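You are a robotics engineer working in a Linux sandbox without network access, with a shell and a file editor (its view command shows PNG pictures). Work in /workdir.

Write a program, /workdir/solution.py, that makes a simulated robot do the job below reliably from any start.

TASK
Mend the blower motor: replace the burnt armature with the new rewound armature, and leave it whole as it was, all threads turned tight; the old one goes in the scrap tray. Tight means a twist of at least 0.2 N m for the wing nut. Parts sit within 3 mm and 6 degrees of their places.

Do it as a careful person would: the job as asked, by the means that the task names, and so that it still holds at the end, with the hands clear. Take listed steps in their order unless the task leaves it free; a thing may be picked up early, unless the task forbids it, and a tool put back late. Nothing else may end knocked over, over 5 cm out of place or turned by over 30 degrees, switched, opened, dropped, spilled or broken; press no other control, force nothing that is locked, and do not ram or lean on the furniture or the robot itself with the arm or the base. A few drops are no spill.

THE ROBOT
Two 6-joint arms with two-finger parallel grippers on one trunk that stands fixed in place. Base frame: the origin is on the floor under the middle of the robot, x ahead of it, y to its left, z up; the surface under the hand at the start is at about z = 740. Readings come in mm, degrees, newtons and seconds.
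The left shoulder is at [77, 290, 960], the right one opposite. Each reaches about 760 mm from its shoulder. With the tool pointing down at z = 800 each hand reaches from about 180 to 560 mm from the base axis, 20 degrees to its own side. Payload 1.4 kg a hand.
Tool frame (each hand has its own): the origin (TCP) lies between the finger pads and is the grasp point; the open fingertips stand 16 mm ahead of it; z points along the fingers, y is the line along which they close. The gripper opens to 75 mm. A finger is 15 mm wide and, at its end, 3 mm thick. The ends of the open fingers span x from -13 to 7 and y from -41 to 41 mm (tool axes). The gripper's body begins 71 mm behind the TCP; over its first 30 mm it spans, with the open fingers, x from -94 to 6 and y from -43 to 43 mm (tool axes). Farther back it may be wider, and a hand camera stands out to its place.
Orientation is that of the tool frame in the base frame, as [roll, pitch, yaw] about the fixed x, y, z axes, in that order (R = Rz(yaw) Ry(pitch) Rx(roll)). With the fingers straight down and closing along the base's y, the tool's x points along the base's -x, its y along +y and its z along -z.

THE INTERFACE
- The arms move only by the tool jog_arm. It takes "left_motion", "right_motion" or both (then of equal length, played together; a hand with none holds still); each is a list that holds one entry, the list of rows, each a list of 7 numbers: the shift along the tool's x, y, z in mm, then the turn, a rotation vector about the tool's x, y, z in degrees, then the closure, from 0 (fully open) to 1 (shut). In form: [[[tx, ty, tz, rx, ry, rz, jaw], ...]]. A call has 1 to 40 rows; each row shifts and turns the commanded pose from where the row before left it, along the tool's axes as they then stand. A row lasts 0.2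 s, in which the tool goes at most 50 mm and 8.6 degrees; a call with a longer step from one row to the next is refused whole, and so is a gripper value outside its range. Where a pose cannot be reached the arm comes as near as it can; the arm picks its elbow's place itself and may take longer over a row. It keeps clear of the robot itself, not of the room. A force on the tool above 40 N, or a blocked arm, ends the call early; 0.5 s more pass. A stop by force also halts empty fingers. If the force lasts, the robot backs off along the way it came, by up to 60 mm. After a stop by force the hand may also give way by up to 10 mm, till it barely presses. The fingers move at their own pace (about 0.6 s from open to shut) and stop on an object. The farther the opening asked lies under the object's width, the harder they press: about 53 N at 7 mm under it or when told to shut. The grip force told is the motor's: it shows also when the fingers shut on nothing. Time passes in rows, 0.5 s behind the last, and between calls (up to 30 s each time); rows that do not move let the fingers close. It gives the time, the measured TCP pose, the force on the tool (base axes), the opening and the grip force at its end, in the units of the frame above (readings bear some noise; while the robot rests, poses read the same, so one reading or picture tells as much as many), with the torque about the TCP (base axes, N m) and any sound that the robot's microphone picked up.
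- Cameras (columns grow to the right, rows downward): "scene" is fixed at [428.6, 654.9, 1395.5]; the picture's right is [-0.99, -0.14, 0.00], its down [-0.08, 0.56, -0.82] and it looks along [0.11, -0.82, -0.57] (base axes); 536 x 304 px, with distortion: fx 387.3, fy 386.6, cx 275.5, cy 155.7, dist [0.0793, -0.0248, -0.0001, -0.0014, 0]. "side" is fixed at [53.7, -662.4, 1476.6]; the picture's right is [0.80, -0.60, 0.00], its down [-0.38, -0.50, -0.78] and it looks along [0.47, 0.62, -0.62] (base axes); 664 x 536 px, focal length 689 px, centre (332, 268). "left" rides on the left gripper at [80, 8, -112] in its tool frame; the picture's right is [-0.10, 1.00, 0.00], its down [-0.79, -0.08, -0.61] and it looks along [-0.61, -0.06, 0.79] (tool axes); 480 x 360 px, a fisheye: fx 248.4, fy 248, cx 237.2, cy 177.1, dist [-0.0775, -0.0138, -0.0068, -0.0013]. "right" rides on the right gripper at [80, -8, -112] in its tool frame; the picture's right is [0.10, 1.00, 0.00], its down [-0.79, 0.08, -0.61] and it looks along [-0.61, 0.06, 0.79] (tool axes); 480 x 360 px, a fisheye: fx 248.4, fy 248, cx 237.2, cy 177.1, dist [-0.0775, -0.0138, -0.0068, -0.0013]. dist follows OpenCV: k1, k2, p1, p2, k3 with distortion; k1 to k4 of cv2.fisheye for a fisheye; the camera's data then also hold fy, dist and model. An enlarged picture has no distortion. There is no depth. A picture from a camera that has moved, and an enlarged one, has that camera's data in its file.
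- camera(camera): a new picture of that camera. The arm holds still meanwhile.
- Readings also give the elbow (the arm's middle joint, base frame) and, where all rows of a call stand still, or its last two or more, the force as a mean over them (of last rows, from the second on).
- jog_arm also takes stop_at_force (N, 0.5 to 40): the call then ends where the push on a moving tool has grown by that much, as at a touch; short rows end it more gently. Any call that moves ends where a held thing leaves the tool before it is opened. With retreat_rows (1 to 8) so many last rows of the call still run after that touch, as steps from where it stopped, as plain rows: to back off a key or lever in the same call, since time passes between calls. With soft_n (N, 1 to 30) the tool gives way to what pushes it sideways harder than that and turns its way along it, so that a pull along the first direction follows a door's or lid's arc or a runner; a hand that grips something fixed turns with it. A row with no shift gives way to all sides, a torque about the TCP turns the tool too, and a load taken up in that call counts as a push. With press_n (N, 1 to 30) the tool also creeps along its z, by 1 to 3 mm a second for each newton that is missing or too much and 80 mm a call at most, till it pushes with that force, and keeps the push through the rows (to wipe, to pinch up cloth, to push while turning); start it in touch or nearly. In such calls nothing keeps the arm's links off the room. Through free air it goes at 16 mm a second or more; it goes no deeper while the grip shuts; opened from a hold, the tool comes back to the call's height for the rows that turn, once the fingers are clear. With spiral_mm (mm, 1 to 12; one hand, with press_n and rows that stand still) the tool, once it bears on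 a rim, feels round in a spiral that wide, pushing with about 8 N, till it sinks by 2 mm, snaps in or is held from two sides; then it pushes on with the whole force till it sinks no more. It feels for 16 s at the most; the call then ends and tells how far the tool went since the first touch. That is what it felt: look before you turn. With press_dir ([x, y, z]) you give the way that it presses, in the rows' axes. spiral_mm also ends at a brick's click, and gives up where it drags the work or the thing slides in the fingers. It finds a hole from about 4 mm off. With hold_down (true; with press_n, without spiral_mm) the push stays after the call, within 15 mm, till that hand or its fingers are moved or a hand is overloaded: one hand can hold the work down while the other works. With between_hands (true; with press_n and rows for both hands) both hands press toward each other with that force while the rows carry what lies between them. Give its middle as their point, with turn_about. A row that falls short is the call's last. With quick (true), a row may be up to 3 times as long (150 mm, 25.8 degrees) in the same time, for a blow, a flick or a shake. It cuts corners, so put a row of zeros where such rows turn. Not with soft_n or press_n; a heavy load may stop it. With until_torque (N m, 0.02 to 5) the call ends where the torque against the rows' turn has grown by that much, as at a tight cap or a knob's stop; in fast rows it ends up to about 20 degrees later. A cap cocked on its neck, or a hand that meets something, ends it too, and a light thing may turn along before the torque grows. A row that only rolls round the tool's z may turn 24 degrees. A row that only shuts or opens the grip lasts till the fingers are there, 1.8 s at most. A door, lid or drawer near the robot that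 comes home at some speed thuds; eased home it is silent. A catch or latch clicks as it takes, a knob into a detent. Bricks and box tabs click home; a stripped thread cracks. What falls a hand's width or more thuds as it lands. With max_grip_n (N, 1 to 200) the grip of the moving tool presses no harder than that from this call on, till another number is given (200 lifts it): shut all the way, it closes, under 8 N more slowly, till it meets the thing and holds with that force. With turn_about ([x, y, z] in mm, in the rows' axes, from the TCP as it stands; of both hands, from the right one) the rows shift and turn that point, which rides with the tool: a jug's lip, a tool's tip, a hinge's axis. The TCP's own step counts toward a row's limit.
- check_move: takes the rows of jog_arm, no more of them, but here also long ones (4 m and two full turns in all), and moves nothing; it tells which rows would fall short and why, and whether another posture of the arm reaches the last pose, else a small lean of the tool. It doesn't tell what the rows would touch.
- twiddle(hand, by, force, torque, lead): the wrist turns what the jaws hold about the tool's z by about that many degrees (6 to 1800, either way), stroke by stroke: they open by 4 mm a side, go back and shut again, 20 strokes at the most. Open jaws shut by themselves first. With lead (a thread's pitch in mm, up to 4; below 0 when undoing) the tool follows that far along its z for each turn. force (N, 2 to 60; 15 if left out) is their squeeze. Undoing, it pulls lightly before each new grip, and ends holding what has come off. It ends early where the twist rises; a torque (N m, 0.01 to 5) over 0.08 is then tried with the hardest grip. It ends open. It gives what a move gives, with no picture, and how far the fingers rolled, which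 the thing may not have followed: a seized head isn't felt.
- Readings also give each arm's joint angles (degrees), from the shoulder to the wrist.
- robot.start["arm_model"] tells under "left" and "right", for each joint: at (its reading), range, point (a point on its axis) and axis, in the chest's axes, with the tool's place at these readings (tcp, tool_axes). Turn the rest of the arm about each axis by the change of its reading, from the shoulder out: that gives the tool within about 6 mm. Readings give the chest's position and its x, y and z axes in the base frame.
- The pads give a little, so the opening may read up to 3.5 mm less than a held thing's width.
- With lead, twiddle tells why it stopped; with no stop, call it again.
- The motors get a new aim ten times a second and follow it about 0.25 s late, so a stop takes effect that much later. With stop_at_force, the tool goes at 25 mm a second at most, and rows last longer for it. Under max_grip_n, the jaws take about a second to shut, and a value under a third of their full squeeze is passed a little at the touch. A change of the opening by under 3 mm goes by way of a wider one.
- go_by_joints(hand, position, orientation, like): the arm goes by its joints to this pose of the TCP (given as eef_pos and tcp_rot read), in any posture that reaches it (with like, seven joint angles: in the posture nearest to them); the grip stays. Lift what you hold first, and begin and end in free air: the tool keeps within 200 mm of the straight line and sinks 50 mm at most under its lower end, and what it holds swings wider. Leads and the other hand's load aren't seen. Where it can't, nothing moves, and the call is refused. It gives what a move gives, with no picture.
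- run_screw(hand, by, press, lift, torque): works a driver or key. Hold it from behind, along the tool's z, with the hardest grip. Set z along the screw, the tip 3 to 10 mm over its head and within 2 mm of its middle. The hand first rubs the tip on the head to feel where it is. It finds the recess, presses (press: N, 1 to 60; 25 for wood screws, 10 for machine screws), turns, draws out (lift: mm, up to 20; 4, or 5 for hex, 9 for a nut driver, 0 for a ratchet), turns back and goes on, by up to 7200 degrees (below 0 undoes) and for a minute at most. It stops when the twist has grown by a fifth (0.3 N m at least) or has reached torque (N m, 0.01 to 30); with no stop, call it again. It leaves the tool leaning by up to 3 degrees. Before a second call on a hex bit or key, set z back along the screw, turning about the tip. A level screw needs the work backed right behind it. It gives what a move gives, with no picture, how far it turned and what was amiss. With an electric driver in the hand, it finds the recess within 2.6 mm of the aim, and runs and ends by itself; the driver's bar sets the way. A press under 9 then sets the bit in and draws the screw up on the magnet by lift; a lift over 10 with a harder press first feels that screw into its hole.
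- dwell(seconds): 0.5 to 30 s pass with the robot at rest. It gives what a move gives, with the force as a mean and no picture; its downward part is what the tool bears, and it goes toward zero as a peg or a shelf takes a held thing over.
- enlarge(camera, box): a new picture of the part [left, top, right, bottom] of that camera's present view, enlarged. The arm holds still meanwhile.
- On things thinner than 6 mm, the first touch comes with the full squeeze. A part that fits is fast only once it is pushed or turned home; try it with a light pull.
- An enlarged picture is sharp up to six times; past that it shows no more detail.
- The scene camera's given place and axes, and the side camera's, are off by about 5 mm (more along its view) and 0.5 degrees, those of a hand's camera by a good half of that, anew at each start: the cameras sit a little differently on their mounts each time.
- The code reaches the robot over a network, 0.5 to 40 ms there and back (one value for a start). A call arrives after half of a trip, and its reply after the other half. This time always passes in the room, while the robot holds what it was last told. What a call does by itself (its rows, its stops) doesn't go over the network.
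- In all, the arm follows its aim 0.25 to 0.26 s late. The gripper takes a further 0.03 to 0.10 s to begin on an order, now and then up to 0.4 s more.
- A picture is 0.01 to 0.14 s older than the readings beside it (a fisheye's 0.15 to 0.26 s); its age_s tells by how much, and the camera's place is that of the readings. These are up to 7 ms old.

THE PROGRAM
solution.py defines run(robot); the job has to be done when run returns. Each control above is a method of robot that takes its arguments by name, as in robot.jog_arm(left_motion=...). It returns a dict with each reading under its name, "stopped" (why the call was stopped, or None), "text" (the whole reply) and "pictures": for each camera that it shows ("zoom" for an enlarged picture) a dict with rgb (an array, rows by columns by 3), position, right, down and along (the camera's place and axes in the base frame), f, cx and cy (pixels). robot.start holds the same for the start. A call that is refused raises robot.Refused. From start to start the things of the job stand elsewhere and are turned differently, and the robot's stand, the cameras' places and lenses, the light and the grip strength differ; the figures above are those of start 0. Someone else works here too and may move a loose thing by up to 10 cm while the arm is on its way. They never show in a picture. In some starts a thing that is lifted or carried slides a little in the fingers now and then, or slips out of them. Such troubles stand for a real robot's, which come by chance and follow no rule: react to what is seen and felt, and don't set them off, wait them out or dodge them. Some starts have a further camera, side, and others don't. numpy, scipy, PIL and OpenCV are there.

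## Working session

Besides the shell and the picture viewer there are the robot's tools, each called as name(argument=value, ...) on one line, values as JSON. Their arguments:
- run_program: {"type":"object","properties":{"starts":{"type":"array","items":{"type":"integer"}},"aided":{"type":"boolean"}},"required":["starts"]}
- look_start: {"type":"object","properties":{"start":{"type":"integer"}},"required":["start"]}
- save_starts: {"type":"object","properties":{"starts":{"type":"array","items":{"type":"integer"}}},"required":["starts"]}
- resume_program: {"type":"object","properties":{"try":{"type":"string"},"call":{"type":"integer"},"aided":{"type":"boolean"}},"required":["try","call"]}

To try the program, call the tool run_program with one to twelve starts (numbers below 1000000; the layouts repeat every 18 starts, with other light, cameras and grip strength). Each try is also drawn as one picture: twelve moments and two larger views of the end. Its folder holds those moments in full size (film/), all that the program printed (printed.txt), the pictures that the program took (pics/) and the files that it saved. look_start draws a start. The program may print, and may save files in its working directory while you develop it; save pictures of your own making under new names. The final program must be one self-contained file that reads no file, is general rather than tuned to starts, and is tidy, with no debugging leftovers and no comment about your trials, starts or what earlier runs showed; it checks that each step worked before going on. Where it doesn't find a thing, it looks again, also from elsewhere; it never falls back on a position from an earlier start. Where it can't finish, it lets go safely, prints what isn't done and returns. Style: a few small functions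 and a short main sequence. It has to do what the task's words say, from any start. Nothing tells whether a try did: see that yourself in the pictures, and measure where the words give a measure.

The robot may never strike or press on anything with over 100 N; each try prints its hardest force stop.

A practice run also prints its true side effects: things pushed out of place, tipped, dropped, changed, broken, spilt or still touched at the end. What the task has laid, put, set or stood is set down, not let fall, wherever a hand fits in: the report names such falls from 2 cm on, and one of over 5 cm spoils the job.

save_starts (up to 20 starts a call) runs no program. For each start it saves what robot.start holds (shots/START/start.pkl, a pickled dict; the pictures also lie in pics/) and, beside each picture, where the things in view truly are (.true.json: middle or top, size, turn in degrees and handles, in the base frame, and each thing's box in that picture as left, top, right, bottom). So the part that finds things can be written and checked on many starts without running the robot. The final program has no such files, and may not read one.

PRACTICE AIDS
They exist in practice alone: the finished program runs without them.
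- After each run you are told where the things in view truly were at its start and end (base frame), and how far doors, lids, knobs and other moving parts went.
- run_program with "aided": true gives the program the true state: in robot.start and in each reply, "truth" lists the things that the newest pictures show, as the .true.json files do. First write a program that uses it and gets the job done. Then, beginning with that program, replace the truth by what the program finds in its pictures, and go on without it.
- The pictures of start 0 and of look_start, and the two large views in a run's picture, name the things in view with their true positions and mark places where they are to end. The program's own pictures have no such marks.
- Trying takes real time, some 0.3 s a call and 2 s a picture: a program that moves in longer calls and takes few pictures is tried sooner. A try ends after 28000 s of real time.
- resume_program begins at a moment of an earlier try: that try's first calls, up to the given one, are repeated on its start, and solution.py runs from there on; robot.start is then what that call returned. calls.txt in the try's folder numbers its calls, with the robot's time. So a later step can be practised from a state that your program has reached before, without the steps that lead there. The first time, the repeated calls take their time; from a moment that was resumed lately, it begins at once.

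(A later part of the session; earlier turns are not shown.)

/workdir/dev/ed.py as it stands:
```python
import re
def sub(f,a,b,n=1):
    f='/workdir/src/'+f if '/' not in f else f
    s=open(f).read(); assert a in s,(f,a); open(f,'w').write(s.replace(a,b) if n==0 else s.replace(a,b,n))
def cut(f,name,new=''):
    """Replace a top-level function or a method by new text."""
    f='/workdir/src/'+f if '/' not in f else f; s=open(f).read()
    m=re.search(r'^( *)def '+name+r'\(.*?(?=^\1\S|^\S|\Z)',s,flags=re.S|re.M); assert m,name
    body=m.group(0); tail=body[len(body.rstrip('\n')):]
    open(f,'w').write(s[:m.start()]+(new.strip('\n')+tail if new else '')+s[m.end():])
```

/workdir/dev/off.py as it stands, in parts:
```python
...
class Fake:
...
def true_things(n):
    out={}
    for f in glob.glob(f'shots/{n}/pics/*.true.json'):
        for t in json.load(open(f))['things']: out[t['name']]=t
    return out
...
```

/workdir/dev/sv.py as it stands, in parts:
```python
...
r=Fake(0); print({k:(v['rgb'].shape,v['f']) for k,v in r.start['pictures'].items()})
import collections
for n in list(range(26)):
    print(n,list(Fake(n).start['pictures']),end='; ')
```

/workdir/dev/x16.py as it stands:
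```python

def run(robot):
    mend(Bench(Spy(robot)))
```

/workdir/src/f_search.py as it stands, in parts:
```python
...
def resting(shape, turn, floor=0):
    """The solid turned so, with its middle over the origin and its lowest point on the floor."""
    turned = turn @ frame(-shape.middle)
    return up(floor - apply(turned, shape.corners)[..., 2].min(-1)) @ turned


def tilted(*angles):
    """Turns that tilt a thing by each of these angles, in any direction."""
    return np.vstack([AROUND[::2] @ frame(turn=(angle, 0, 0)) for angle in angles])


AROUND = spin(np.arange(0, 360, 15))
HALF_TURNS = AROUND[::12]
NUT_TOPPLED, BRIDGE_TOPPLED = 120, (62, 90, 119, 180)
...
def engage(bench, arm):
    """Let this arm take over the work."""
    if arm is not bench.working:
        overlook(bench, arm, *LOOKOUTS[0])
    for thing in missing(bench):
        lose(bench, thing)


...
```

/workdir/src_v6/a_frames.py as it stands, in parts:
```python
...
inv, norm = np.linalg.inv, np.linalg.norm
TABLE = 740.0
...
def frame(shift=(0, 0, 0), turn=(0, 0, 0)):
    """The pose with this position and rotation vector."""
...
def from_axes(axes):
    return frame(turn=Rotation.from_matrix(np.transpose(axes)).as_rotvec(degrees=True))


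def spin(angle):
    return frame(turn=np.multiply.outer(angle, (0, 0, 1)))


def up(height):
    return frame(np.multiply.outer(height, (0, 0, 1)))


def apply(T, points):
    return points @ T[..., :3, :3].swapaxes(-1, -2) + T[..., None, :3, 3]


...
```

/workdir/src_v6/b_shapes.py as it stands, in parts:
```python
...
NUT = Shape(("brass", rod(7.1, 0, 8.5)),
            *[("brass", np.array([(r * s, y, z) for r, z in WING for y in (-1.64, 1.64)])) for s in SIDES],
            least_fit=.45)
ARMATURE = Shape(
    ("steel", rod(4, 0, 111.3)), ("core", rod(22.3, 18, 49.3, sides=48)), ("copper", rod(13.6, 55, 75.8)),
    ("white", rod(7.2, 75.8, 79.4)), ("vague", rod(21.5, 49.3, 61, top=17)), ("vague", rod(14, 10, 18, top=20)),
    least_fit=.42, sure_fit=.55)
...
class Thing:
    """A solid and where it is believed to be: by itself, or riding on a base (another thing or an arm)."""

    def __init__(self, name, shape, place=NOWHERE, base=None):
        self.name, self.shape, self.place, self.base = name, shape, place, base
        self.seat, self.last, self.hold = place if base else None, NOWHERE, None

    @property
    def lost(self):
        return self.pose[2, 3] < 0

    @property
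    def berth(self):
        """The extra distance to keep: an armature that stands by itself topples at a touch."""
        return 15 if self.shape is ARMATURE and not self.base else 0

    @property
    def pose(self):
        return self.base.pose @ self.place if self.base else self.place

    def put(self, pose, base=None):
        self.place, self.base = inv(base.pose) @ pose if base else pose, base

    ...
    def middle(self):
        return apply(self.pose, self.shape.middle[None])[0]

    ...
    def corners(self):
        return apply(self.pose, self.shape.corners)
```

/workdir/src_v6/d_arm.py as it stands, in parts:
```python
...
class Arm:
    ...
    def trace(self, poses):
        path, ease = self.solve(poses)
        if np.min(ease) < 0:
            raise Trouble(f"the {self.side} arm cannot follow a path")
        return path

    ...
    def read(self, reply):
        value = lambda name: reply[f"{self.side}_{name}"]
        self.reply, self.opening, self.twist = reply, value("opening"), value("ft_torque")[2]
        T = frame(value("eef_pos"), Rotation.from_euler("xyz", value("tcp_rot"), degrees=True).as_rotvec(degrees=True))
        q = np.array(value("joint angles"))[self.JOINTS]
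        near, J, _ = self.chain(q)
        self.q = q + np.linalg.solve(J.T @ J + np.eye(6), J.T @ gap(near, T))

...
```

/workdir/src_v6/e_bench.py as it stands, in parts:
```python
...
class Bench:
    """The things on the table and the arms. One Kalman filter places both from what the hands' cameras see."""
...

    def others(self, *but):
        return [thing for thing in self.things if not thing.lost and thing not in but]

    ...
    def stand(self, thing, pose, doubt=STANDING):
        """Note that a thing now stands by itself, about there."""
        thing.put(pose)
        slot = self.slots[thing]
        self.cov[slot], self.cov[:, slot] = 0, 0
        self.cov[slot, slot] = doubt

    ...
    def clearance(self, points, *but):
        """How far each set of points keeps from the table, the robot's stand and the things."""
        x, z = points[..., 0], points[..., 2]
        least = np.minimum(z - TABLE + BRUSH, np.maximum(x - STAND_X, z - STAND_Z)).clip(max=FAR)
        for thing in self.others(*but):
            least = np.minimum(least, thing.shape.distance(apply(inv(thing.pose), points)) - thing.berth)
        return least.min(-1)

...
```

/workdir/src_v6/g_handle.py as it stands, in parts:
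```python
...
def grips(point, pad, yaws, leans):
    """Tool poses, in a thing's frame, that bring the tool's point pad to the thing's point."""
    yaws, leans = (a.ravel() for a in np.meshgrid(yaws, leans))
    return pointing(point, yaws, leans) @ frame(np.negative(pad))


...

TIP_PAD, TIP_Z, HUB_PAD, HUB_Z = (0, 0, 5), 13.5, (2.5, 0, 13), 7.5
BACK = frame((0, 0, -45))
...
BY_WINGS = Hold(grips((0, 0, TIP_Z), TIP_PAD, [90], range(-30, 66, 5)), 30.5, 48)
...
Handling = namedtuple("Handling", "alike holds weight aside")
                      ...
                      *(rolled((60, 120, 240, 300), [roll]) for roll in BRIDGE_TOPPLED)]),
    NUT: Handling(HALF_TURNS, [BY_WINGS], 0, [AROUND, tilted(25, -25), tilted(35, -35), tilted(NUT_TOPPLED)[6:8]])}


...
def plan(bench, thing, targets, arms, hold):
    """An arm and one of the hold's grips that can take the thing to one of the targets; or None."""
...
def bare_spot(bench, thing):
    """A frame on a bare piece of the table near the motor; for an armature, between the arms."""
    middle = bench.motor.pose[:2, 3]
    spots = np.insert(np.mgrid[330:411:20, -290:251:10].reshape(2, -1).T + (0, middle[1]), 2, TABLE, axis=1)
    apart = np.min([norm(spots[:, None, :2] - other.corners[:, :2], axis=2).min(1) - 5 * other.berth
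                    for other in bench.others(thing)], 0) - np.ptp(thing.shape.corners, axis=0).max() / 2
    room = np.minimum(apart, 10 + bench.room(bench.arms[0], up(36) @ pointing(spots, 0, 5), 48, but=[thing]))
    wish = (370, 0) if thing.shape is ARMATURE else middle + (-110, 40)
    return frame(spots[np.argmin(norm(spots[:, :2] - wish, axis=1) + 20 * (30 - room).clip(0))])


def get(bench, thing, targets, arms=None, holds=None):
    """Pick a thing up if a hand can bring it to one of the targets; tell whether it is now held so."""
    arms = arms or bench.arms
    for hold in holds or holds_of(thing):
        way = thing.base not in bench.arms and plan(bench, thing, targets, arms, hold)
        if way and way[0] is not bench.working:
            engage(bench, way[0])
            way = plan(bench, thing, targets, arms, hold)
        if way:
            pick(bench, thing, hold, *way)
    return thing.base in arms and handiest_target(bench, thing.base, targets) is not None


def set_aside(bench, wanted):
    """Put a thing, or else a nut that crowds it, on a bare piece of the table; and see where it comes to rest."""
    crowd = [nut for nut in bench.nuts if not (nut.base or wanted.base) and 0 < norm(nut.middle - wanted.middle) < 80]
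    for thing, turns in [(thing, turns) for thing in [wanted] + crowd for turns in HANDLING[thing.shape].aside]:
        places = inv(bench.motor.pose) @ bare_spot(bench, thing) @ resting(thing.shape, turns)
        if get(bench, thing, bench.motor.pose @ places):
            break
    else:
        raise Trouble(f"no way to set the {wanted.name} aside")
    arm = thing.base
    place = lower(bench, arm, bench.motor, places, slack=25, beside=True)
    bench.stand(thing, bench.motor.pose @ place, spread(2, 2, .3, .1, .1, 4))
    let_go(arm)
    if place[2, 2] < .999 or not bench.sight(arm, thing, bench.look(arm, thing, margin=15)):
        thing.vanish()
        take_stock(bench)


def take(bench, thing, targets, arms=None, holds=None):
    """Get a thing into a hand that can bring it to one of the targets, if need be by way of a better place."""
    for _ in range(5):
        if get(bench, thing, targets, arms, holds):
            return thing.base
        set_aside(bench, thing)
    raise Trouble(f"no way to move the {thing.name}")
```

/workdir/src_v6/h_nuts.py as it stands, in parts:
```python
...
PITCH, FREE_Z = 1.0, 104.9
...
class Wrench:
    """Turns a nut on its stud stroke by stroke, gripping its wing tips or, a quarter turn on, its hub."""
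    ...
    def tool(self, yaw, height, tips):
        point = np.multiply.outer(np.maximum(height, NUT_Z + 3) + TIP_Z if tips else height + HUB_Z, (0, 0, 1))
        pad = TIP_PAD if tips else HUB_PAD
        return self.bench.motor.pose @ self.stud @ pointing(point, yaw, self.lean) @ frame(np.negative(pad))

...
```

```bash
cd /workdir; cat dev/lg.sh; grep -n "step6" runs/055_start108/log.txt; sed -n '/DUMP step6/,$p' runs/055_start108/log.txt | cut -c1-200 | head -120
```

```text
#!/bin/sh
sed 's/ q \[.*//; s/  */ /g; s/\[ /[/g; s/ \]/]/g' runs/$1/log.txt | sed -E 's/^(sight.*\] [0-9.]+) \[.*/\1/'
198:DUMP step6.pkl 555
DUMP step6.pkl 555
travel left [380.  90. 990.] level [926. 926.] spare 2.0 [19.55 40.  ]
sight motor [-0.45 -0.91  0.09  0.15  0.07 -0.13] 0.87 [1.11 1.11 1.03 0.28 0.28 0.25]
sight rest [ 0.26  0.02  0.17  0.    0.09 -0.01] 0.83 [0.74 0.7  0.72 0.16 0.18 0.16]
sight wing nut [ 0.01  0.21 -0.46 -0.04 -0.01 -0.02] 0.76 [0.98 0.95 0.74 0.22 0.23 0.16]
sight wing nut [ 0.01  0.21 -0.47 -0.02 -0.05 -0.03] 0.91 [0.77 0.7  0.78 0.17 0.18 0.18]
wrench left 25 90 -30.0 11
plan wing nut None
plan wing nut None
plan wing nut None
plan wing nut None
plan wing nut None
plan wing nut ('left', np.float64(30.9), 'lean', 1, 30.5)
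travel left [367.6  139.07 803.69] level [891. 891.] spare 2.0 [40.   20.41]
sight wing nut [-0.85 -0.72  0.88 -0.19 -0.46  0.19] 0.84 [1.13 1.02 1.11 0.26 0.27 0.26]
sight wing nut [-0.36 -1.36  0.6   0.1  -0.21 -0.09] 0.72 [0.53 0.51 0.55 0.18 0.18 0.16]
#575 959s at grip at [370.87 138.1  760.88] [ 3.22 -0.92  2.14 -0.32 -0.68 -0.14] F [0.9, 1.1, 0.2] M [0.0, 0.02, -0.04] o 48.3 0.0 q [ 23  40 104  38  91  38] b [-0.21 -0.05 -0.09 -0.11 -0.18 -0.38]
#576 961s shut at [371.49 137.6  761.69] [ 3.84 -1.42  2.95 -0.37 -0.75 -0.16] F [0.1, 0.0, 0.4] M [0.01, 0.04, -0.02] o 30.4 52.9 q [ 23  40 104  38  90  39] b [-0.21 -0.05 -0.09 -0.11 -0.18 -0.38]
#577 963s lifted at [373.98 136.94 780.91] [ 2.49 -0.67 -0.78 -0.11 -0.33  0.01] F [1.3, 0.1, -0.4] M [0.01, 0.02, 0.0] o 30.4 53.0 q [ 23  38 103  41  91  38] b [-0.21 -0.05 -0.09 -0.11 -0.18 -0.38]
refine wing nut [-0.34 -1.66  1.12 -4.8  -1.64  0.4 ] 0.85 place [   4.2    -0.91   20.43 -125.52 -124.17   -4.62]
lower wing nut tool z [-0.02  0.08 -1.  ] y [-0.25  0.97  0.08] axis [0. 0. 1.]
travel left [374.18 139.53 780.44] level [896. 895.] spare 0.2 [17.2  14.91]
sight motor [ 0.32  1.01 -1.35  0.26  0.3   0.25] 0.84 [0.72 0.72 0.74 0.21 0.21 0.21]
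refine wing nut [ 0.46  0.24 -0.99  0.05 -0.84 -0.1 ] 0.89 place [   3.4    -0.91   21.48 -125.75 -124.56   -5.72]
  aim [ 0.77 -1.37 20.47 -0.32 -1.05 -0.15]
#585 977s down at [374.74 137.93 761.72] [ 0.98 -1.44  0.33 -0.12  0.01 -0.25] F [-1.7, 2.0, 3.7] M [0.04, -0.01, 0.02] o 30.4 53.4 q [24 44 97 46 94 39] b [-0.15  0.08 -0.05 -0.03  0.03 -0.39]
#586 978s opened at [374.03 137.09 762.02]  F [0.7, -1.0, -0.8] M [0.06, 0.05, -0.01] o 48.6 0.1 q [24 44 97 46 94 39] b [-0.15  0.08 -0.05 -0.03  0.03 -0.39]
  sway [ 0.03 -0.03  0.03 -0.09  0.03  0.02]
sight wing nut [-0.67 -1.54  0.59  0.01 -0.03 -0.57] 0.81 [2.54 2.52 0.71 0.19 0.22 4.03]
plan wing nut None
plan wing nut None
plan wing nut None
plan wing nut None
plan wing nut None
plan wing nut ('left', np.float64(30.9), 'lean', 1, 30.5)
travel left [369.74 138.34 803.54] level [891. 891.] spare 2.0 [11.33 18.88]
sight wing nut [ 0.73  0.    0.32 -0.17 -0.16  0.01] 0.83 [0.55 0.55 0.57 0.18 0.18 0.17]
sight wing nut [-0.11 -0.36  0.63 -0.02 -0.3  -0.11] 0.74 [0.53 0.51 0.53 0.17 0.16 0.15]
#601 1006s at grip at [370.35 137.33 757.77] [ 0.63 -1.01 -0.8  -0.09 -0.19 -0.06] F [-0.9, 0.3, -1.1] M [0.03, -0.04, -0.03] o 48.6 0.1 q [ 23  41 103  39  91  39] b [-0.3   0.22 -0.   -0.03 -0.09 -0
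#602 1007s shut at [370.45 136.93 757.81] [ 0.74 -1.41 -0.76 -0.14 -0.25 -0.08] F [0.2, 0.2, 0.1] M [-0.03, 0.04, 0.02] o 30.4 52.7 q [ 23  41 103  38  91  39] b [-0.3   0.22 -0.   -0.03 -0.09 -0.44]
#603 1009s lifted at [370.05 136.71 775.72] [-0.41 -0.23 -2.09  0.06  0.11 -0.09] F [1.4, -0.3, -0.2] M [-0.02, 0.01, 0.0] o 30.4 52.6 q [ 24  39 102  42  91  39] b [-0.3   0.22 -0.   -0.03 -0.09 -0.4
refine wing nut [ 0.03 -1.42  0.4  -1.69 -0.6   0.13] 0.84 place [   0.7    -0.34   17.38 -126.69 -126.23   -1.71]
lower wing nut tool z [-0.01  0.03 -1.  ] y [-0.26  0.97  0.03] axis [ 0. -0.  1.]
travel left [370.7  139.83 777.38] level [1068. 1067.] spare -0.1 [20.46 18.87]
sight motor [-0.88 -0.26 -1.3   0.01  0.34 -0.07] 0.79 [0.85 0.83 0.7  0.2  0.2  0.25]
refine wing nut [ 0.29  0.14 -0.61  0.08 -0.74  0.04] 0.83 place [   0.16   -0.33   17.99 -127.05 -126.48   -2.64]
  aim [ 0.62  0.43 21.57  0.06 -0.89 -0.23]
#611 1023s down at [369.7  139.71 759.11] [-0.54  0.07  1.18 -0.3  -0.05 -0.14] F [-1.4, 0.9, 6.9] M [-0.04, -0.11, 0.01] o 30.4 52.9 q [ 23  42 101  41  91  39] b [-0.3   0.09  0.03 -0.02 -0.   -0.34
#612 1024s opened at [368.49 142.39 759.9 ]  F [-0.3, 0.1, 0.5] M [0.02, 0.02, 0.03] o 47.6 0.1 q [ 23  42 101  42  92  39] b [-0.3   0.09  0.03 -0.02 -0.   -0.34]
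sight wing nut [-2.1  -0.37  0.41 -0.06 -0.1  -0.52] 0.81 [2.38 2.37 0.7  0.19 0.22 4.03]
plan wing nut None
plan wing nut None
plan wing nut None
plan wing nut None
plan wing nut None
plan wing nut ('left', np.float64(30.9), 'lean', 1, 30.5)
travel left [368.42 139.46 803.52] level [891. 891.] spare 2.0 [17.97 20.24]
sight wing nut [ 1.01  1.27  0.66 -0.1  -0.19  0.11] 0.83 [0.48 0.47 0.49 0.17 0.16 0.15]
sight wing nut [-0.25 -0.78  0.1  -0.09 -0.22 -0.05] 0.76 [0.53 0.51 0.54 0.17 0.16 0.15]
#626 1050s at grip at [368.06 140.   759.62] [-0.36  0.54  1.08 -0.02 -0.1  -0.03] F [-0.9, -1.1, 1.1] M [0.0, 0.01, 0.02] o 47.6 0.0 q [ 23  40 104  38  91  39] b [-0.38  0.1  -0.03  0.02  0.03 -0.46
#627 1051s shut at [368.05 140.31 759.71] [-0.36  0.85  1.17 -0.02 -0.03  0.  ] F [-0.3, 0.2, -0.5] M [0.02, -0.02, -0.02] o 30.4 52.5 q [ 23  40 104  38  91  39] b [-0.38  0.1  -0.03  0.02  0.03 -0.4
#628 1054s lifted at [367.95 140.61 778.99] [-0.11  0.3  -0.72 -0.01 -0.05  0.02] F [1.9, -1.3, -0.8] M [0.01, 0.01, -0.01] o 30.4 53.3 q [ 23  38 103  42  91  38] b [-0.38  0.1  -0.03  0.02  0.03 -0.
refine wing nut [-0.47  0.32  1.    3.26  0.62 -0.48] 0.81 place [  0.18   0.66  18.7  124.96 126.02  -3.44]
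lower wing nut tool z [ 0.01 -0.06 -1.  ] y [-0.27  0.96 -0.06] axis [ 0. -0.  1.]
travel left [370.14 140.35 778.7 ] level [894. 894.] spare 0.0 [22.37 19.83]
sight motor [-0.41 -0.81 -0.65 -0.02  0.22 -0.09] 0.84 [0.88 0.85 0.72 0.21 0.21 0.26]
refine wing nut [ 0.33  0.04 -0.59  0.25 -0.66  0.24] 0.88 place [ -0.38   0.66  19.28 124.82 125.4   -2.73]
  aim [ 0.45  1.19 20.85  0.15 -0.85  0.3 ]
#636 1067s down at [369.53 140.33 759.76] [-0.23  0.09  0.49  0.17  0.46  0.18] F [-2.9, 0.4, 5.0] M [0.06, -0.01, 0.05] o 30.4 52.4 q [ 22  40 105  37  87  38] b [-0.42  0.24 -0.3   0.16 -0.09 -0.3 ]
#637 1069s opened at [369.84 139.54 760.48]  F [0.0, 0.1, -0.4] M [-0.02, -0.01, 0.02] o 48.6 0.0 q [ 22  40 104  37  87  38] b [-0.42  0.24 -0.3   0.16 -0.09 -0.3 ]
sight wing nut [-1.93  0.95  2.35 -0.19 -0.16  0.41] 0.78 [2.32 2.31 0.71 0.19 0.22 4.03]
plan wing nut None
plan wing nut None
plan wing nut None
plan wing nut None
plan wing nut None
plan wing nut ('left', np.float64(30.9), 'lean', 1, 30.5)
travel left [368.83 140.41 803.89] level [891. 891.] spare 2.0 [16.01 19.43]
sight wing nut [-0.28 -0.35 -0.63 -0.11 -0.19 -0.13] 0.82 [0.48 0.48 0.51 0.17 0.16 0.15]
sight wing nut [ 0.44  0.36 -0.1   0.01 -0.2  -0.05] 0.72 [0.53 0.51 0.54 0.17 0.16 0.15]
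#651 1094s at grip at [367.88 140.94 758.22] [-0.97  0.56 -0.68  0.12  0.16  0.31] F [-1.1, 0.0, -0.3] M [-0.05, -0.06, 0.0] o 48.6 0.0 q [ 23  40 104  38  91  40] b [-0.32  0.1  -0.19  0.09 -0.04 -0.
#652 1095s shut at [368.19 140.84 758.34] [-0.66  0.46 -0.56  0.08  0.07  0.31] F [-1.1, 0.4, 0.0] M [-0.04, -0.02, 0.01] o 30.4 53.0 q [ 23  40 104  38  91  40] b [-0.32  0.1  -0.19  0.09 -0.04 -0.29
#653 1098s lifted at [370.2  140.28 779.12] [ 2.01 -0.56  0.79 -0.19 -0.45  0.02] F [0.9, -0.1, -0.3] M [-0.05, -0.02, 0.03] o 30.4 53.3 q [ 23  38 103  41  91  40] b [-0.32  0.1  -0.19  0.09 -0.04 -0
refine wing nut [-0.12  0.4  -0.67  1.09  0.43  0.27] 0.8 place [ -0.48   0.14  18.62 126.73 126.83  -1.28]
lower wing nut tool z [ 0.01 -0.02 -1.  ] y [-0.26  0.97 -0.02] axis [ 0. -0.  1.]
travel left [369.46 139.81 778.62] level [894. 894.] spare 0.0 [19.72 20.83]
sight motor [ 0.25  0.42 -0.94  0.13  0.26  0.15] 0.84 [0.86 0.84 0.69 0.2  0.2  0.26]
refine wing nut [ 0.2   0.1  -0.44  0.21 -0.73  0.31] 0.87 place [ -0.94   0.21  19.05 126.67 126.1   -0.46]
  aim [ 1.25 -1.7  22.1   0.   -1.05  0.13]
#661 1112s down at [368.95 140.23 759.03] [-0.31  0.49  0.01 -0.39 -0.25 -0.14] F [-2.2, 0.0, 5.9] M [-0.01, -0.11, 0.02] o 30.4 52.8 q [ 23  41 104  38  89  38] b [-0.34  0.07 -0.11  0.16 -0.11 -0.39
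#662 1113s opened at [369.24 140.14 759.45]  F [-1.4, 0.2, 0.7] M [0.02, 0.01, -0.03] o 47.6 0.1 q [ 23  41 104  38  89  38] b [-0.34  0.07 -0.11  0.16 -0.11 -0.39]
sight wing nut [-0.47  0.63  0.75 -0.16 -0.03 -0.5 ] 0.77 [2.27 2.27 0.69 0.19 0.21 4.03]
plan wing nut None
plan wing nut None
plan wing nut None
plan wing nut None
plan wing nut None
plan wing nut ('left', np.float64(30.9), 'lean', 1, 30.5)
travel left [369.71 140.16 803.61] level [891. 891.] spare 2.0 [20.64 19.12]
sight wing nut [-0.52 -0.66 -0.26 -0.09 -0.09 -0.08] 0.85 [0.47 0.45 0.48 0.16 0.16 0.15]
sight wing nut [ 0.19  0.53  0.28 -0.   -0.27 -0.03] 0.8 [0.53 0.51 0.54 0.17 0.16 0.15]
#679 1142s at grip at [368.89 139.97 758.77] [-0.8  -0.18  0.14  0.03  0.05 -0.27] F [-0.7, 0.0, 0.7] M [-0.02, -0.02, 0.02] o 47.6 0.1 q [ 23  41 104  38  91  38] b [-0.47  0.32 -0.4   0.22 -0.13 -0.
#680 1143s shut at [369.17 139.46 759.27] [-0.52 -0.69  0.64  0.04  0.04 -0.36] F [-1.2, 0.5, 0.2] M [-0.06, -0.02, 0.01] o 30.4 53.1 q [ 23  41 104  39  91  38] b [-0.47  0.32 -0.4   0.22 -0.13 -0.58
#681 1146s lifted at [368.71 139.34 780.01] [-0.46 -0.12  0.74 -0.04  0.12 -0.01] F [-1.2, 1.0, -0.2] M [0.0, 0.01, 0.02] o 30.4 53.1 q [ 23  38 103  42  91  38] b [-0.47  0.32 -0.4   0.22 -0.13 -0.58
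refine wing nut [-0.25 -0.61  0.33 -0.77 -0.28 -0.13] 0.84 place [  -0.32   -0.27   18.82 -127.15 -126.66   -1.08]
lower wing nut tool z [-0.01  0.01 -1.  ] y [-0.25  0.97  0.02] axis [ 0. -0.  1.]
travel left [369.72 139.6  778.82] level [894. 894.] spare 0.6 [21.94 20.45]
  sway [-0.09  0.02 -0.02 -0.02  0.01 -0.05]
sight motor [ 0.3  -0.19 -0.76  0.1   0.23 -0.07] 0.85 [0.85 0.82 0.7  0.2  0.2  0.26]
refine wing nut [ 0.26  0.08 -0.33  0.17 -0.51  0.32] 0.89 place [  -0.77   -0.26   19.15 -127.79 -126.57   -1.64]
  aim [-0.23  0.09 19.8   0.11 -0.53  0.41]
#690 1160s down at [369.66 139.38 759.32] [ 0.19 -0.14  0.19 -0.43 -0.15 -0.35] F [-2.1, 0.5, 4.8] M [0.03, -0.08, 0.02] o 30.4 53.1 q [ 23  42 102  40  91  38] b [-0.48  0.31 -0.32  0.17 -0.14 -0.54]
#691 1162s opened at [369.84 138.95 759.46]  F [1.1, -1.4, -1.1] M [0.02, -0.04, 0.01] o 47.6 0.1 q [ 23  41 102  40  91  38] b [-0.48  0.31 -0.32  0.17 -0.14 -0.54]
sight wing nut [-0.5  -0.37  0.26 -0.12 -0.04 -0.73] 0.84 [2.25 2.24 0.69 0.19 0.21 4.03]
TROUBLE 694 no way to move the wing nut
DUMP trouble694.pkl 694
travel left [380.  90. 990.] level [891. 891.] spare 2.0 [17.96 40.  ]
sight motor [ 1.28  1.92  0.26 -0.19  0.16 -0.31] 0.87 [1.13 1.04 0.92 0.25 0.25 0.28]
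sight rest [ 0.21  0.06  0.2  -0.01  0.14 -0.03] 0.82 [0.74 0.7  0.71 0.16 0.18 0.16]
sight wing nut [ 0.2   0.38 -0.24  0.   -0.03 -0.05] 0.73 [0.96 0.92 0.73 0.21 0.22 0.16]
```

```bash
cd /workdir; cat dev/dryb.py; ls dev; cat dev/all.sh
```

```text
"""Kinematic dry run: python dev/dry.py main.py layouts..."""
import sys
exec(open('dev/off.py').read())
VERB=os.environ.get('V','plan,wrench').split(',')
def say(*a):
    if 'all' in VERB or str(a[0]).strip() in VERB: print('   ',*a)
note=say
def snap(*a,**k): pass
def dump(*a,**k): pass
def state(A,tag="",T=None): say("state",tag,A.pose[:3,3],A.q.round())
Spy=lambda r:r
def fit(picture,shape,pose,others,cov,pivot): return np.zeros(6),.9,np.diag([100.]*6)
class Pic: eye=None
class Reply(dict): pass
def look(s,points,margin=0):
    p=Pic(); p.eye=s.pose@s.mount; N['pics']+=1; return p
Arm.look=look
def follow(s,path,jaw=None,free=True,relax=True,**o):
    b=BENCH[0]; N['calls']+=1; N['rows']+=len(path)+4.5
    held=[t for t in b.things if t.place is not None and norm(t.middle-s.pose[:3,3])<45 and s.opening<35 and not s.load]
    q=path[-1]
    if s.load and s.load.base is s and not relax and o=={}: q=s.trace(up(6)@s.true(q))
    s.twist=.5 if o.get("quick") is False and min(b.nuts,key=lambda n:norm(n.middle-s.pose[:3,3])).place[2,3]<NUT_Z+.05 else 0
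    s.q=q
    if jaw is not None: s.grip(jaw)
def send(s,c,jaw=None,**o):
    N['calls']+=1; N['rows']+=4
    if jaw is None: return
    s.jaw=s.opening=jaw
    if jaw==0:
        ds=np.linspace(35,0,141)
        for t in BENCH[0].others():
            pts=apply(inv(t.pose)@s.pose,np.array([[(x,d,z) for x in (-4,0,4) for z in (0,4,8,12,15)] for d in ds]))
            hit=t.shape.distance(pts).min(1)<=0
            if hit.any(): s.opening=max(s.opening,2*ds[hit.argmax()]-.8)
Arm.follow=follow; Arm.send=send
BENCH=[None]; init=Bench.__init__
def binit(s,r): init(s,r); BENCH[0]=s
Bench.__init__=binit
def spot(bench,arm,thing):
    t=TRUE[0]; M=frame((*t["brush bridge"]["centre"][:2],TABLE)); c=t["rewound armature"]["centre"]
    bench.stand(thing,{"motor":M,"rest":M@frame((-2,-220,0)),"scrap tray":M@frame((18,-420,0)),"new armature":frame((c[0],c[1],c[2]-56)),
      "burnt armature":M@frame((18,-420,0))@resting(ARMATURE,tilted(90)[0],4)}[thing.name])
TRUE=[0]
def spot_in_motor(*a): pass
def in_view(*a): return True

import traceback,collections
rng=np.random.default_rng(int(os.environ.get('S',0))); tot=collections.Counter(); LOGS=[]
def settle_pose(T):
    y=T[:3,1]*[1,1,0]; y/=norm(y); x=np.cross(y,(0,0,1)); B=from_axes([x,y,(0,0,1)])
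    roll=np.degrees(np.arctan2(T[:3,2]@x,T[2,2])); a=abs(roll)
    r=0 if a<18 else 62 if a<77 else 90 if a<106 else 119 if a<132 else 180
    m=apply(T,BRIDGE.middle[None])[0]
    return frame((m[0],m[1],0))@resting(BRIDGE,B@frame(turn=(0,np.sign(roll)*r,0)),TABLE),r
def spot(bench,arm,thing):
    P,r=settle_pose(thing.last); bench.stand(thing,P); LOGS.append(f'->{r}')
def note(*a):
    if a[0]=='plan' and a[2]: LOGS.append(f'{a[2][0][0]}{a[2][3]}/w{a[2][4]}')
    if a[0]=='TROUBLE': LOGS.append(str(a[2]))
def pick(bench,thing,hold,arm,grip):
    engage(bench,arm); arm.q=arm.trace(up(30)@thing.pose@grip); thing.place,thing.base=inv(grip),arm; arm.load=thing; thing.hold=hold; arm.opening=hold.width
for n in map(int,sys.argv[1:]):
  for k in range(int(os.environ.get('K',4))):
    r=Fake(n); t=true_things(n); b=Bench(r); M=frame((*t["brush bridge"]["centre"][:2],TABLE)); N=dict(pics=0,calls=0,rows=0); t0=time.time()
    b.stand(b.motor,M); b.stand(b.rest,M@frame((-2,-220,0))); b.stand(b.tray,M@frame((18,-420,0))); b.new.place,b.new.base=b.new.seat,b.motor
    b.old.put(M@frame((18,-420,0))@resting(ARMATURE,tilted(90)[0],4),b.tray)
    for th in b.nuts: b.stand(th,bare_spot(b,th)@resting(th.shape,np.eye(4)))
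    home=bare_spot(b,b.bridge)[:3,3]
    while 1:
        yaw=rng.uniform(-180,180); roll=rng.choice([62,90,119,180]); f=rng.uniform(-.1,1.1)
        P=frame((home*f+M[:3,3]*(1-f))*[1,1,0]+np.r_[rng.normal(size=2)*35,0])@resting(BRIDGE,spin(yaw)@frame(turn=(0,roll,0)),TABLE)
        if b.clearance(apply(P,BRIDGE.surface),b.bridge)>1: break
    b.stand(b.bridge,P); LOGS.clear(); b.working=b.arms[0]; b.arms[0].mount_fit=b.arms[1].mount_fit=1
    try: take(b,b.bridge,M@b.bridge.seat@AROUND[:1]); res='ok'
    except Trouble as e: res=str(e)
    tot[res]+=1; print(n,P[:2,3].round(),round(yaw),roll,res,' '.join(LOGS),round(time.time()-t0),'s',flush=True)
print(tot)
all.sh
an3.py
base.py
blob.py
blob.sh
bundle.py
canon.py
canon2.py
cl.py
col.py
dbg.py
dry.py
dryb.py
drysum.py
ed.py
err1.py
err2.py
err3.py
err4.py
err5.py
final.py
fing0.py
fing1.py
fric.py
geo0.py
geo1.py
geo2.py
geo3.py
gripcheck.py
h1.py
kin.py
lg.sh
lying.py
nutplan.py
off.py
p1.py
replay.py
sheet.py
slides.py
stiff.py
stiff2.py
stiff3.py
sv.py
t1.py
t2.py
tint.py
topple.py
vis0.py
x1.py
x10.py
x11.py
x12.py
x13.py
x14.py
x15.py
x16.py
x17.py
x18.py
x19.py
x2.py
x20.py
x21.py
x22.py
x3.py
x4.py
x5.py
x6.py
x7.py
x8.py
x9.py
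#!/bin/sh
export PYTHONPATH=$PYTHONPATH:dev OMP_NUM_THREADS=1 OPENBLAS_NUM_THREADS=1
python3 dev/dry.py dev/x16.py 0 1 2 3 4 5 6 7 8 > /tmp/dryA.txt 2>&1 &
python3 dev/dry.py dev/x16.py 9 10 11 12 13 14 15 16 17 > /tmp/dryB.txt 2>&1
wait; cat /tmp/dryA.txt /tmp/dryB.txt > /tmp/dry.txt
```

```bash
cd /workdir; export PYTHONPATH=$PYTHONPATH:dev OMP_NUM_THREADS=1 OPENBLAS_NUM_THREADS=1; python3 - <<'E'
s=open('dev/dryb.py').read()
head=s[:s.index('import traceback,collections')]
open('dev/dryn.py','w').write(head+'''
import collections
rng=np.random.default_rng(int(os.environ.get('S',0))); tot=collections.Counter(); LOGS=[]
def settle_pose(T):
    x=T[:3,0]*[1,1,0]; x/=norm(x); y=np.cross((0,0,1),x); B=from_axes([x,y,(0,0,1)])
    roll=np.degrees(np.arctan2(-T[:3,2]@y,T[2,2])); a=abs(roll)
    r=0 if a<45 else 120 if a<170 else 180
    m=apply(T,NUT.middle[None])[0]
    return frame((m[0],m[1],0))@resting(NUT,B@frame(turn=(np.sign(roll)*r,0,0)),TABLE),f'{a:.0f}>{r}'
def spot(bench,arm,thing):
    P,r=settle_pose(thing.last); bench.stand(thing,P); LOGS.append(f'->{r}@{P[:2,3].round()}')
def note(*a):
    if a[0]=='plan' and a[2]: LOGS.append(f'{a[2][0][0]}{a[2][3]}')
    if a[0]=='TROUBLE': LOGS.append(str(a[2]))
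def pick(bench,thing,hold,arm,grip):
    LOGS.append(f'n{bench.nuts.index(thing)}')
    engage(bench,arm); arm.q=arm.trace(up(30)@thing.pose@grip); thing.place,thing.base=inv(grip),arm; arm.load=thing; thing.hold=hold; arm.opening=hold.width
for n in map(int,sys.argv[1:]):
  for k in range(int(os.environ.get('K',4))):
    r=Fake(n); t=true_things(n); b=Bench(r); M=frame((*t["brush bridge"]["centre"][:2],TABLE)); N=dict(pics=0,calls=0,rows=0); t0=time.time()
    b.stand(b.motor,M); b.stand(b.rest,M@frame((-2,-220,0))); b.stand(b.tray,M@frame((18,-420,0))); b.new.place,b.new.base=b.new.seat,b.motor
    b.old.put(M@frame((18,-420,0))@resting(ARMATURE,tilted(90)[0],4),b.tray)
    nut=b.nuts[0]; b.stand(b.nuts[1],bare_spot(b,b.nuts[1])@resting(NUT,np.eye(4)))
    home=bare_spot(b,nut)[:3,3]
    while 1:
        yaw=rng.uniform(-180,180); roll=rng.choice(eval(os.environ.get('R','[180]'))); f=rng.uniform(-.1,1.1)
        P=frame((home*f+M[:3,3]*(1-f))*[1,1,0]+np.r_[rng.normal(size=2)*45,0])@resting(NUT,spin(yaw)@frame(turn=(roll,0,0)),TABLE)
        if b.clearance(apply(P,NUT.surface),nut)>3: break
    b.stand(nut,P); LOGS.clear(); b.working=b.arms[0]; b.arms[0].mount_fit=b.arms[1].mount_fit=1
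    try:
        wrench=Wrench(b,nut)
        grip = grips((0, 0, TIP_Z), TIP_PAD, [90], [wrench.lean])
        yaws = wrench.middle + wrench.sweep / 2 - np.arange(0, wrench.sweep - 59, 15)
        on_stud = inv(M) @ wrench.tool(yaws, FREE_Z, True) @ inv(grip)
        take(b, nut, M @ np.vstack(on_stud @ HALF_TURNS[:, None]), [wrench.arm], [BY_WINGS._replace(grips=grip)]); res='ok'
    except Trouble as e: res=str(e)
    tot[res]+=1; print(n,M[:2,3],P[:2,3].round(),round(yaw),roll,res,' '.join(LOGS),round(time.time()-t0),'s',flush=True)
print(tot)
''')
from ed import *
sub('src/g_handle.py','''    NUT: Handling(HALF_TURNS, [BY_WINGS], 0, [AROUND, tilted(25, -25), tilted(35, -35), tilted(NUT_TOPPLED)[6:8]])}''','''    NUT: Handling(HALF_TURNS, [BY_WINGS], 0,
                  [AROUND, tilted(25, -25), tilted(35, -35), tilted(NUT_TOPPLED)[6:8], tilted(155)[6:8], tilted(155)])}''')
sub('src/g_handle.py','''    apart = np.min([norm(spots[:, None, :2] - other.corners[:, :2], axis=2).min(1) - 5 * other.berth
                    for other in bench.others(thing)], 0) - np.ptp(thing.shape.corners, axis=0).max() / 2
''','''    margin = lambda other: max(5 * other.berth, 25 * (other.pose[2, 2] < .5))  # more round what has toppled
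    apart = np.min([norm(spots[:, None, :2] - other.corners[:, :2], axis=2).min(1) - margin(other)
                    for other in bench.others(thing)], 0) - np.ptp(thing.shape.corners, axis=0).max() / 2
''')
E
nproc; (K=5 python3 dev/dryn.py 0 1 3 5 > /tmp/nA.txt 2>&1 & K=5 S=1 python3 dev/dryn.py 7 8 10 11 > /tmp/nB.txt 2>&1; wait); cat /tmp/nA.txt /tmp/nB.txt | cut -c1-220
```

```text
1
0 [497.  70.] [429.  93.] 113 180 no way to set the wing nut aside l1 n1 14 s
Traceback (most recent call last):
  File "/workdir/dev/dryn.py", line 82, in <module>
    take(b, nut, M @ np.vstack(on_stud @ HALF_TURNS[:, None]), [wrench.arm], [BY_WINGS._replace(grips=grip)]); res='ok'
    ~~~~^^^^^^^^^^^^^^^^^^^^^^^^^^^^^^^^^^^^^^^^^^^^^^^^^^^^^^^^^^^^^^^^^^^^^^^^^^^^^^^^^^^^^^^^^^^^^^^^^^^^^
  File "src/g_handle.py", line 255, in take
    if get(bench, thing, targets, arms, holds):
       ~~~^^^^^^^^^^^^^^^^^^^^^^^^^^^^^^^^^^^^
  File "src/g_handle.py", line 231, in get
    return thing.base in arms and handiest_target(bench, thing.base, targets) is not None
                                  ~~~~~~~~~~~~~~~^^^^^^^^^^^^^^^^^^^^^^^^^^^^
  File "src/g_handle.py", line 88, in handiest_target
    thing, grip = arm.load, inv(arm.load.place)
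                                ^^^^^^^^^^^^^^
AttributeError: 'NoneType' object has no attribute 'place'
7 [497. 120.] [380.  41.] 4 180 no way to set the wing nut aside l130 n0 6 s
7 [497. 120.] [421. 138.] -68 180 ok l130 n0 ->120>120@[374.  93.] l75 n0 ->35>0@[370. 100.] l15 n0 10 s
7 [497. 120.] [368. 130.] -61 180 ok l1 n1 l155 n0 ->155>120@[374. 143.] l75 n0 ->35>0@[370. 150.] l15 n0 17 s
7 [497. 120.] [413. 101.] -132 180 ok l130 n0 ->120>120@[374.  93.] l75 n0 ->35>0@[370. 100.] l15 n0 9 s
7 [497. 120.] [391.  86.] 166 180 no way to set the wing nut aside r130 r130 n0 l1 l1 n1 10 s
8 [497. 270.] [356. 344.] -122 180 ok l155 n0 ->155>120@[374. 243.] l75 n0 ->35>0@[370. 250.] l5 n0 11 s
8 [497. 270.] [355. 267.] -166 180 ok l130 n0 ->120>120@[374. 243.] l75 n0 ->35>0@[370. 250.] l5 n0 11 s
8 [497. 270.] [349. 248.] 51 180 ok l160 n0 ->155>120@[366. 257.] l120 n0 ->120>120@[370. 242.] l85 n0 ->35>0@[370. 250.] l5 n0 16 s
8 [497. 270.] [425. 267.] -127 180 no way to set the wing nut aside l1 n1 14 s
8 [497. 270.] [378. 195.] 128 180 no way to set the wing nut aside l130 n0 6 s
10 [497. 220.] [303. 195.] 62 180 ok l170 n0 ->155>120@[363. 204.] l120 n0 ->120>120@[370. 192.] l85 n0 ->35>0@[370. 200.] l5 n0 14 s
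10 [497. 220.] [415. 143.] -142 180 ok l130 n0 ->120>120@[374. 193.] l75 n0 ->35>0@[370. 200.] l5 n0 10 s
10 [497. 220.] [432. 205.] -87 180 ok l130 n0 ->120>120@[374. 193.] l75 n0 ->35>0@[370. 200.] l5 n0 9 s
10 [497. 220.] [313.  91.] 31 180 ok l165 n0 ->155>120@[363. 204.] l120 n0 ->120>120@[370. 192.] l85 n0 ->35>0@[370. 200.] l5 n0 15 s
10 [497. 220.] [409. 157.] -19 180 ok l160 n0 ->155>120@[374. 193.] l75 n0 ->35>0@[370. 200.] l5 n0 11 s
11 [447. 270.] [412. 378.] 170 180 ok l160 n0 ->155>120@[390. 402.] l85 n0 ->35>0@[390. 410.] l5 n0 11 s
Traceback (most recent call last):
  File "/workdir/dev/dryn.py", line 82, in <module>
    take(b, nut, M @ np.vstack(on_stud @ HALF_TURNS[:, None]), [wrench.arm], [BY_WINGS._replace(grips=grip)]); res='ok'
    ~~~~^^^^^^^^^^^^^^^^^^^^^^^^^^^^^^^^^^^^^^^^^^^^^^^^^^^^^^^^^^^^^^^^^^^^^^^^^^^^^^^^^^^^^^^^^^^^^^^^^^^^^
  File "src/g_handle.py", line 255, in take
    if get(bench, thing, targets, arms, holds):
       ~~~^^^^^^^^^^^^^^^^^^^^^^^^^^^^^^^^^^^^
  File "src/g_handle.py", line 231, in get
    return thing.base in arms and handiest_target(bench, thing.base, targets) is not None
                                  ~~~~~~~~~~~~~~~^^^^^^^^^^^^^^^^^^^^^^^^^^^^
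  File "src/g_handle.py", line 88, in handiest_target
    thing, grip = arm.load, inv(arm.load.place)
                                ^^^^^^^^^^^^^^
AttributeError: 'NoneType' object has no attribute 'place'
```

```bash
cd /workdir; export PYTHONPATH=$PYTHONPATH:dev OMP_NUM_THREADS=1 OPENBLAS_NUM_THREADS=1; python3 - <<'E'
from ed import *
sub('src/g_handle.py','''    NUT: Handling(HALF_TURNS, [BY_WINGS], 0,
                  [AROUND, tilted(25, -25), tilted(35, -35), tilted(NUT_TOPPLED)[6:8], tilted(155)[6:8], tilted(155)])}''','''    NUT: Handling(HALF_TURNS, [BY_WINGS], 0,
                  [AROUND, tipped(range(0, 360, 30), 25), tipped(range(0, 360, 30), 35), tipped((180, 210), NUT_TOPPLED),
                   tipped((180, 210), 155), tipped(range(0, 360, 30), 155)])}''')
sub('src/g_handle.py','''TIP_PAD, TIP_Z, HUB_PAD''','''def tipped(headings, angle):
    """Turns that tip a nut about its wings, which run towards these headings, either wing first."""
    return np.vstack([spin(yaw) @ frame(turn=(angle, 0, 0)) @ HALF_TURNS for yaw in headings])


TIP_PAD, TIP_Z, HUB_PAD''')
sub('src/g_handle.py','''way = thing.base not in bench.arms and plan(bench, thing, targets, arms, hold)''','''way = not bench.load and plan(bench, thing, targets, arms, hold)''')
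sub('src/g_handle.py','''    crowd = [nut''','''    wanted = bench.load or wanted
    crowd = [nut''')
sub('src/e_bench.py','''    def others(self, *but):''','''    @property
    def load(self):
        """What is being carried; only one hand works at a time."""
        return self.arms[0].load or self.arms[1].load

    def others(self, *but):''')
E
(K=5 python3 dev/dryn.py 0 1 3 5 > /tmp/nA.txt 2>&1 ; K=5 S=1 python3 dev/dryn.py 7 8 10 11 > /tmp/nB.txt 2>&1); cat /tmp/nA.txt /tmp/nB.txt | cut -c1-220
```

```text
0 [497.  70.] [429.  93.] 113 180 no way to set the wing nut aside l1 n1 15 s
0 [497.  70.] [339.  51.] 16 180 ok l130 n0 ->120>120@[374.  43.] l70 n0 ->35>0@[370.  50.] l25 n0 10 s
0 [497.  70.] [418.  21.] 42 180 ok l130 n0 ->120>120@[374.  43.] l70 n0 ->35>0@[370.  50.] l25 n0 10 s
0 [497.  70.] [365.  47.] 67 180 ok l155 n0 ->155>120@[374.  43.] l70 n0 ->35>0@[370.  50.] l25 n0 11 s
0 [497.  70.] [409.  71.] -131 180 ok l130 n0 ->120>120@[374.  43.] l70 n0 ->35>0@[370.  50.] l25 n0 9 s
1 [547. 220.] [450. 268.] -5 180 ok l165 n0 ->155>120@[414. 193.] l75 n0 ->35>0@[410. 200.] l20 n0 9 s
1 [547. 220.] [480. 289.] -39 180 no way to set the wing nut aside l1 n1 13 s
1 [547. 220.] [440. 148.] -150 180 ok l130 n0 ->120>120@[414. 193.] l75 n0 ->35>0@[410. 200.] l20 n0 9 s
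1 [547. 220.] [376. 173.] -18 180 ok l170 n0 ->155>120@[414. 193.] l75 n0 ->35>0@[410. 200.] l20 n0 10 s
1 [547. 220.] [486. 140.] -21 180 ok l175 n0 ->155>120@[410. 192.] l85 n0 ->35>0@[410. 200.] l20 n0 12 s
3 [447. 170.] [423. 323.] 162 180 ok l155 n0 ->155>120@[390. 302.] l85 n0 ->35>0@[390. 310.] l5 n0 13 s
3 [447. 170.] [415. 371.] 76 180 ok l150 n0 ->155>120@[394. 303.] l75 n0 ->35>0@[390. 310.] l5 n0 14 s
3 [447. 170.] [374. 389.] 154 180 ok l155 n0 ->155>120@[390. 302.] l85 n0 ->35>0@[390. 310.] l5 n0 12 s
3 [447. 170.] [398. 363.] 173 180 ok l165 n0 ->155>120@[390. 302.] l85 n0 ->35>0@[390. 310.] l5 n0 14 s
3 [447. 170.] [336. 231.] 140 180 ok l150 n0 ->155>120@[394. 303.] l75 n0 ->35>0@[390. 310.] l5 n0 13 s
5 [497. 170.] [362. 101.] 109 180 ok l155 n0 ->155>120@[374. 143.] l75 n0 ->35>0@[370. 150.] l10 n0 12 s
5 [497. 170.] [336. 178.] -21 180 ok r130 r130 n0 ->120>120@[374. 143.] l75 l75 n0 ->35>0@[370. 150.] l10 n0 12 s
5 [497. 170.] [427.  94.] 168 180 ok l170 n0 ->155>120@[374. 143.] l75 n0 ->35>0@[370. 150.] l10 n0 10 s
5 [497. 170.] [411. 178.] 140 180 ok l130 n0 ->120>120@[374. 143.] l75 n0 ->35>0@[370. 150.] l10 n0 11 s
5 [497. 170.] [339. 165.] 19 180 ok l130 n0 ->120>120@[374. 143.] l75 n0 ->35>0@[370. 150.] l10 n0 11 s
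Counter({'ok': 18, 'no way to set the wing nut aside': 2})
7 [497. 120.] [380.  41.] 4 180 ok l130 n0 ->120>120@[374.  93.] l75 n0 ->35>0@[370. 100.] l15 n0 11 s
7 [497. 120.] [421. 138.] -68 180 ok l130 n0 ->120>120@[374.  93.] l75 n0 ->35>0@[370. 100.] l15 n0 11 s
7 [497. 120.] [368. 130.] -61 180 ok l1 n1 l155 n0 ->155>120@[374. 143.] l75 n0 ->35>0@[370. 150.] l15 n0 19 s
7 [497. 120.] [413. 101.] -132 180 ok l130 n0 ->120>120@[374.  93.] l75 n0 ->35>0@[370. 100.] l15 n0 10 s
7 [497. 120.] [391.  86.] 166 180 ok r130 r130 n0 ->120>120@[374.  93.] l75 l75 n0 ->35>0@[370. 100.] l15 n0 11 s
8 [497. 270.] [356. 344.] -122 180 ok l155 n0 ->155>120@[374. 243.] l75 n0 ->35>0@[370. 250.] l5 n0 11 s
8 [497. 270.] [355. 267.] -166 180 ok l130 n0 ->120>120@[374. 243.] l75 n0 ->35>0@[370. 250.] l5 n0 10 s
8 [497. 270.] [349. 248.] 51 180 ok l160 n0 ->155>120@[374. 243.] l75 n0 ->35>0@[370. 250.] l5 n0 12 s
8 [497. 270.] [425. 267.] -127 180 no way to set the wing nut aside l1 n1 16 s
8 [497. 270.] [378. 195.] 128 180 ok l130 n0 ->120>120@[374. 243.] l75 n0 ->35>0@[370. 250.] l5 n0 11 s
10 [497. 220.] [303. 195.] 62 180 ok l170 n0 ->155>120@[374. 193.] l75 n0 ->35>0@[370. 200.] l5 n0 11 s
10 [497. 220.] [415. 143.] -142 180 ok l130 n0 ->120>120@[374. 193.] l75 n0 ->35>0@[370. 200.] l5 n0 10 s
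10 [497. 220.] [432. 205.] -87 180 ok l130 n0 ->120>120@[374. 193.] l75 n0 ->35>0@[370. 200.] l5 n0 8 s
10 [497. 220.] [313.  91.] 31 180 ok l165 n0 ->155>120@[374. 193.] l75 n0 ->35>0@[370. 200.] l5 n0 10 s
10 [497. 220.] [409. 157.] -19 180 ok l160 n0 ->155>120@[374. 193.] l75 n0 ->35>0@[370. 200.] l5 n0 8 s
11 [447. 270.] [412. 378.] 170 180 ok l160 n0 ->155>120@[390. 402.] l85 n0 ->35>0@[390. 410.] l5 n0 12 s
11 [447. 270.] [380. 378.] 2 180 ok l165 n0 ->155>120@[390. 402.] l85 n0 ->35>0@[390. 410.] l5 n0 13 s
11 [447. 270.] [354. 381.] -74 180 no way to set the wing nut aside  14 s
11 [447. 270.] [418. 503.] -38 180 ok l150 n0 ->155>120@[394. 403.] l85 n0 ->35>0@[390. 410.] l5 n0 13 s
11 [447. 270.] [398. 366.] -105 180 no way to set the wing nut aside l1 n1 16 s
Counter({'ok': 17, 'no way to set the wing nut aside': 3})
```

```bash
cd /workdir; grep -n "bench.load\|def tipped\|margin = lambda" src/*.py
```

```text
src/g_handle.py:28:def tipped(headings, angle):
src/g_handle.py:219:    margin = lambda other: max(5 * other.berth, 25 * (other.pose[2, 2] < .5))  # more round what has toppled
src/g_handle.py:231:        way = not bench.load and plan(bench, thing, targets, arms, hold)
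src/g_handle.py:242:    wanted = bench.load or wanted
```

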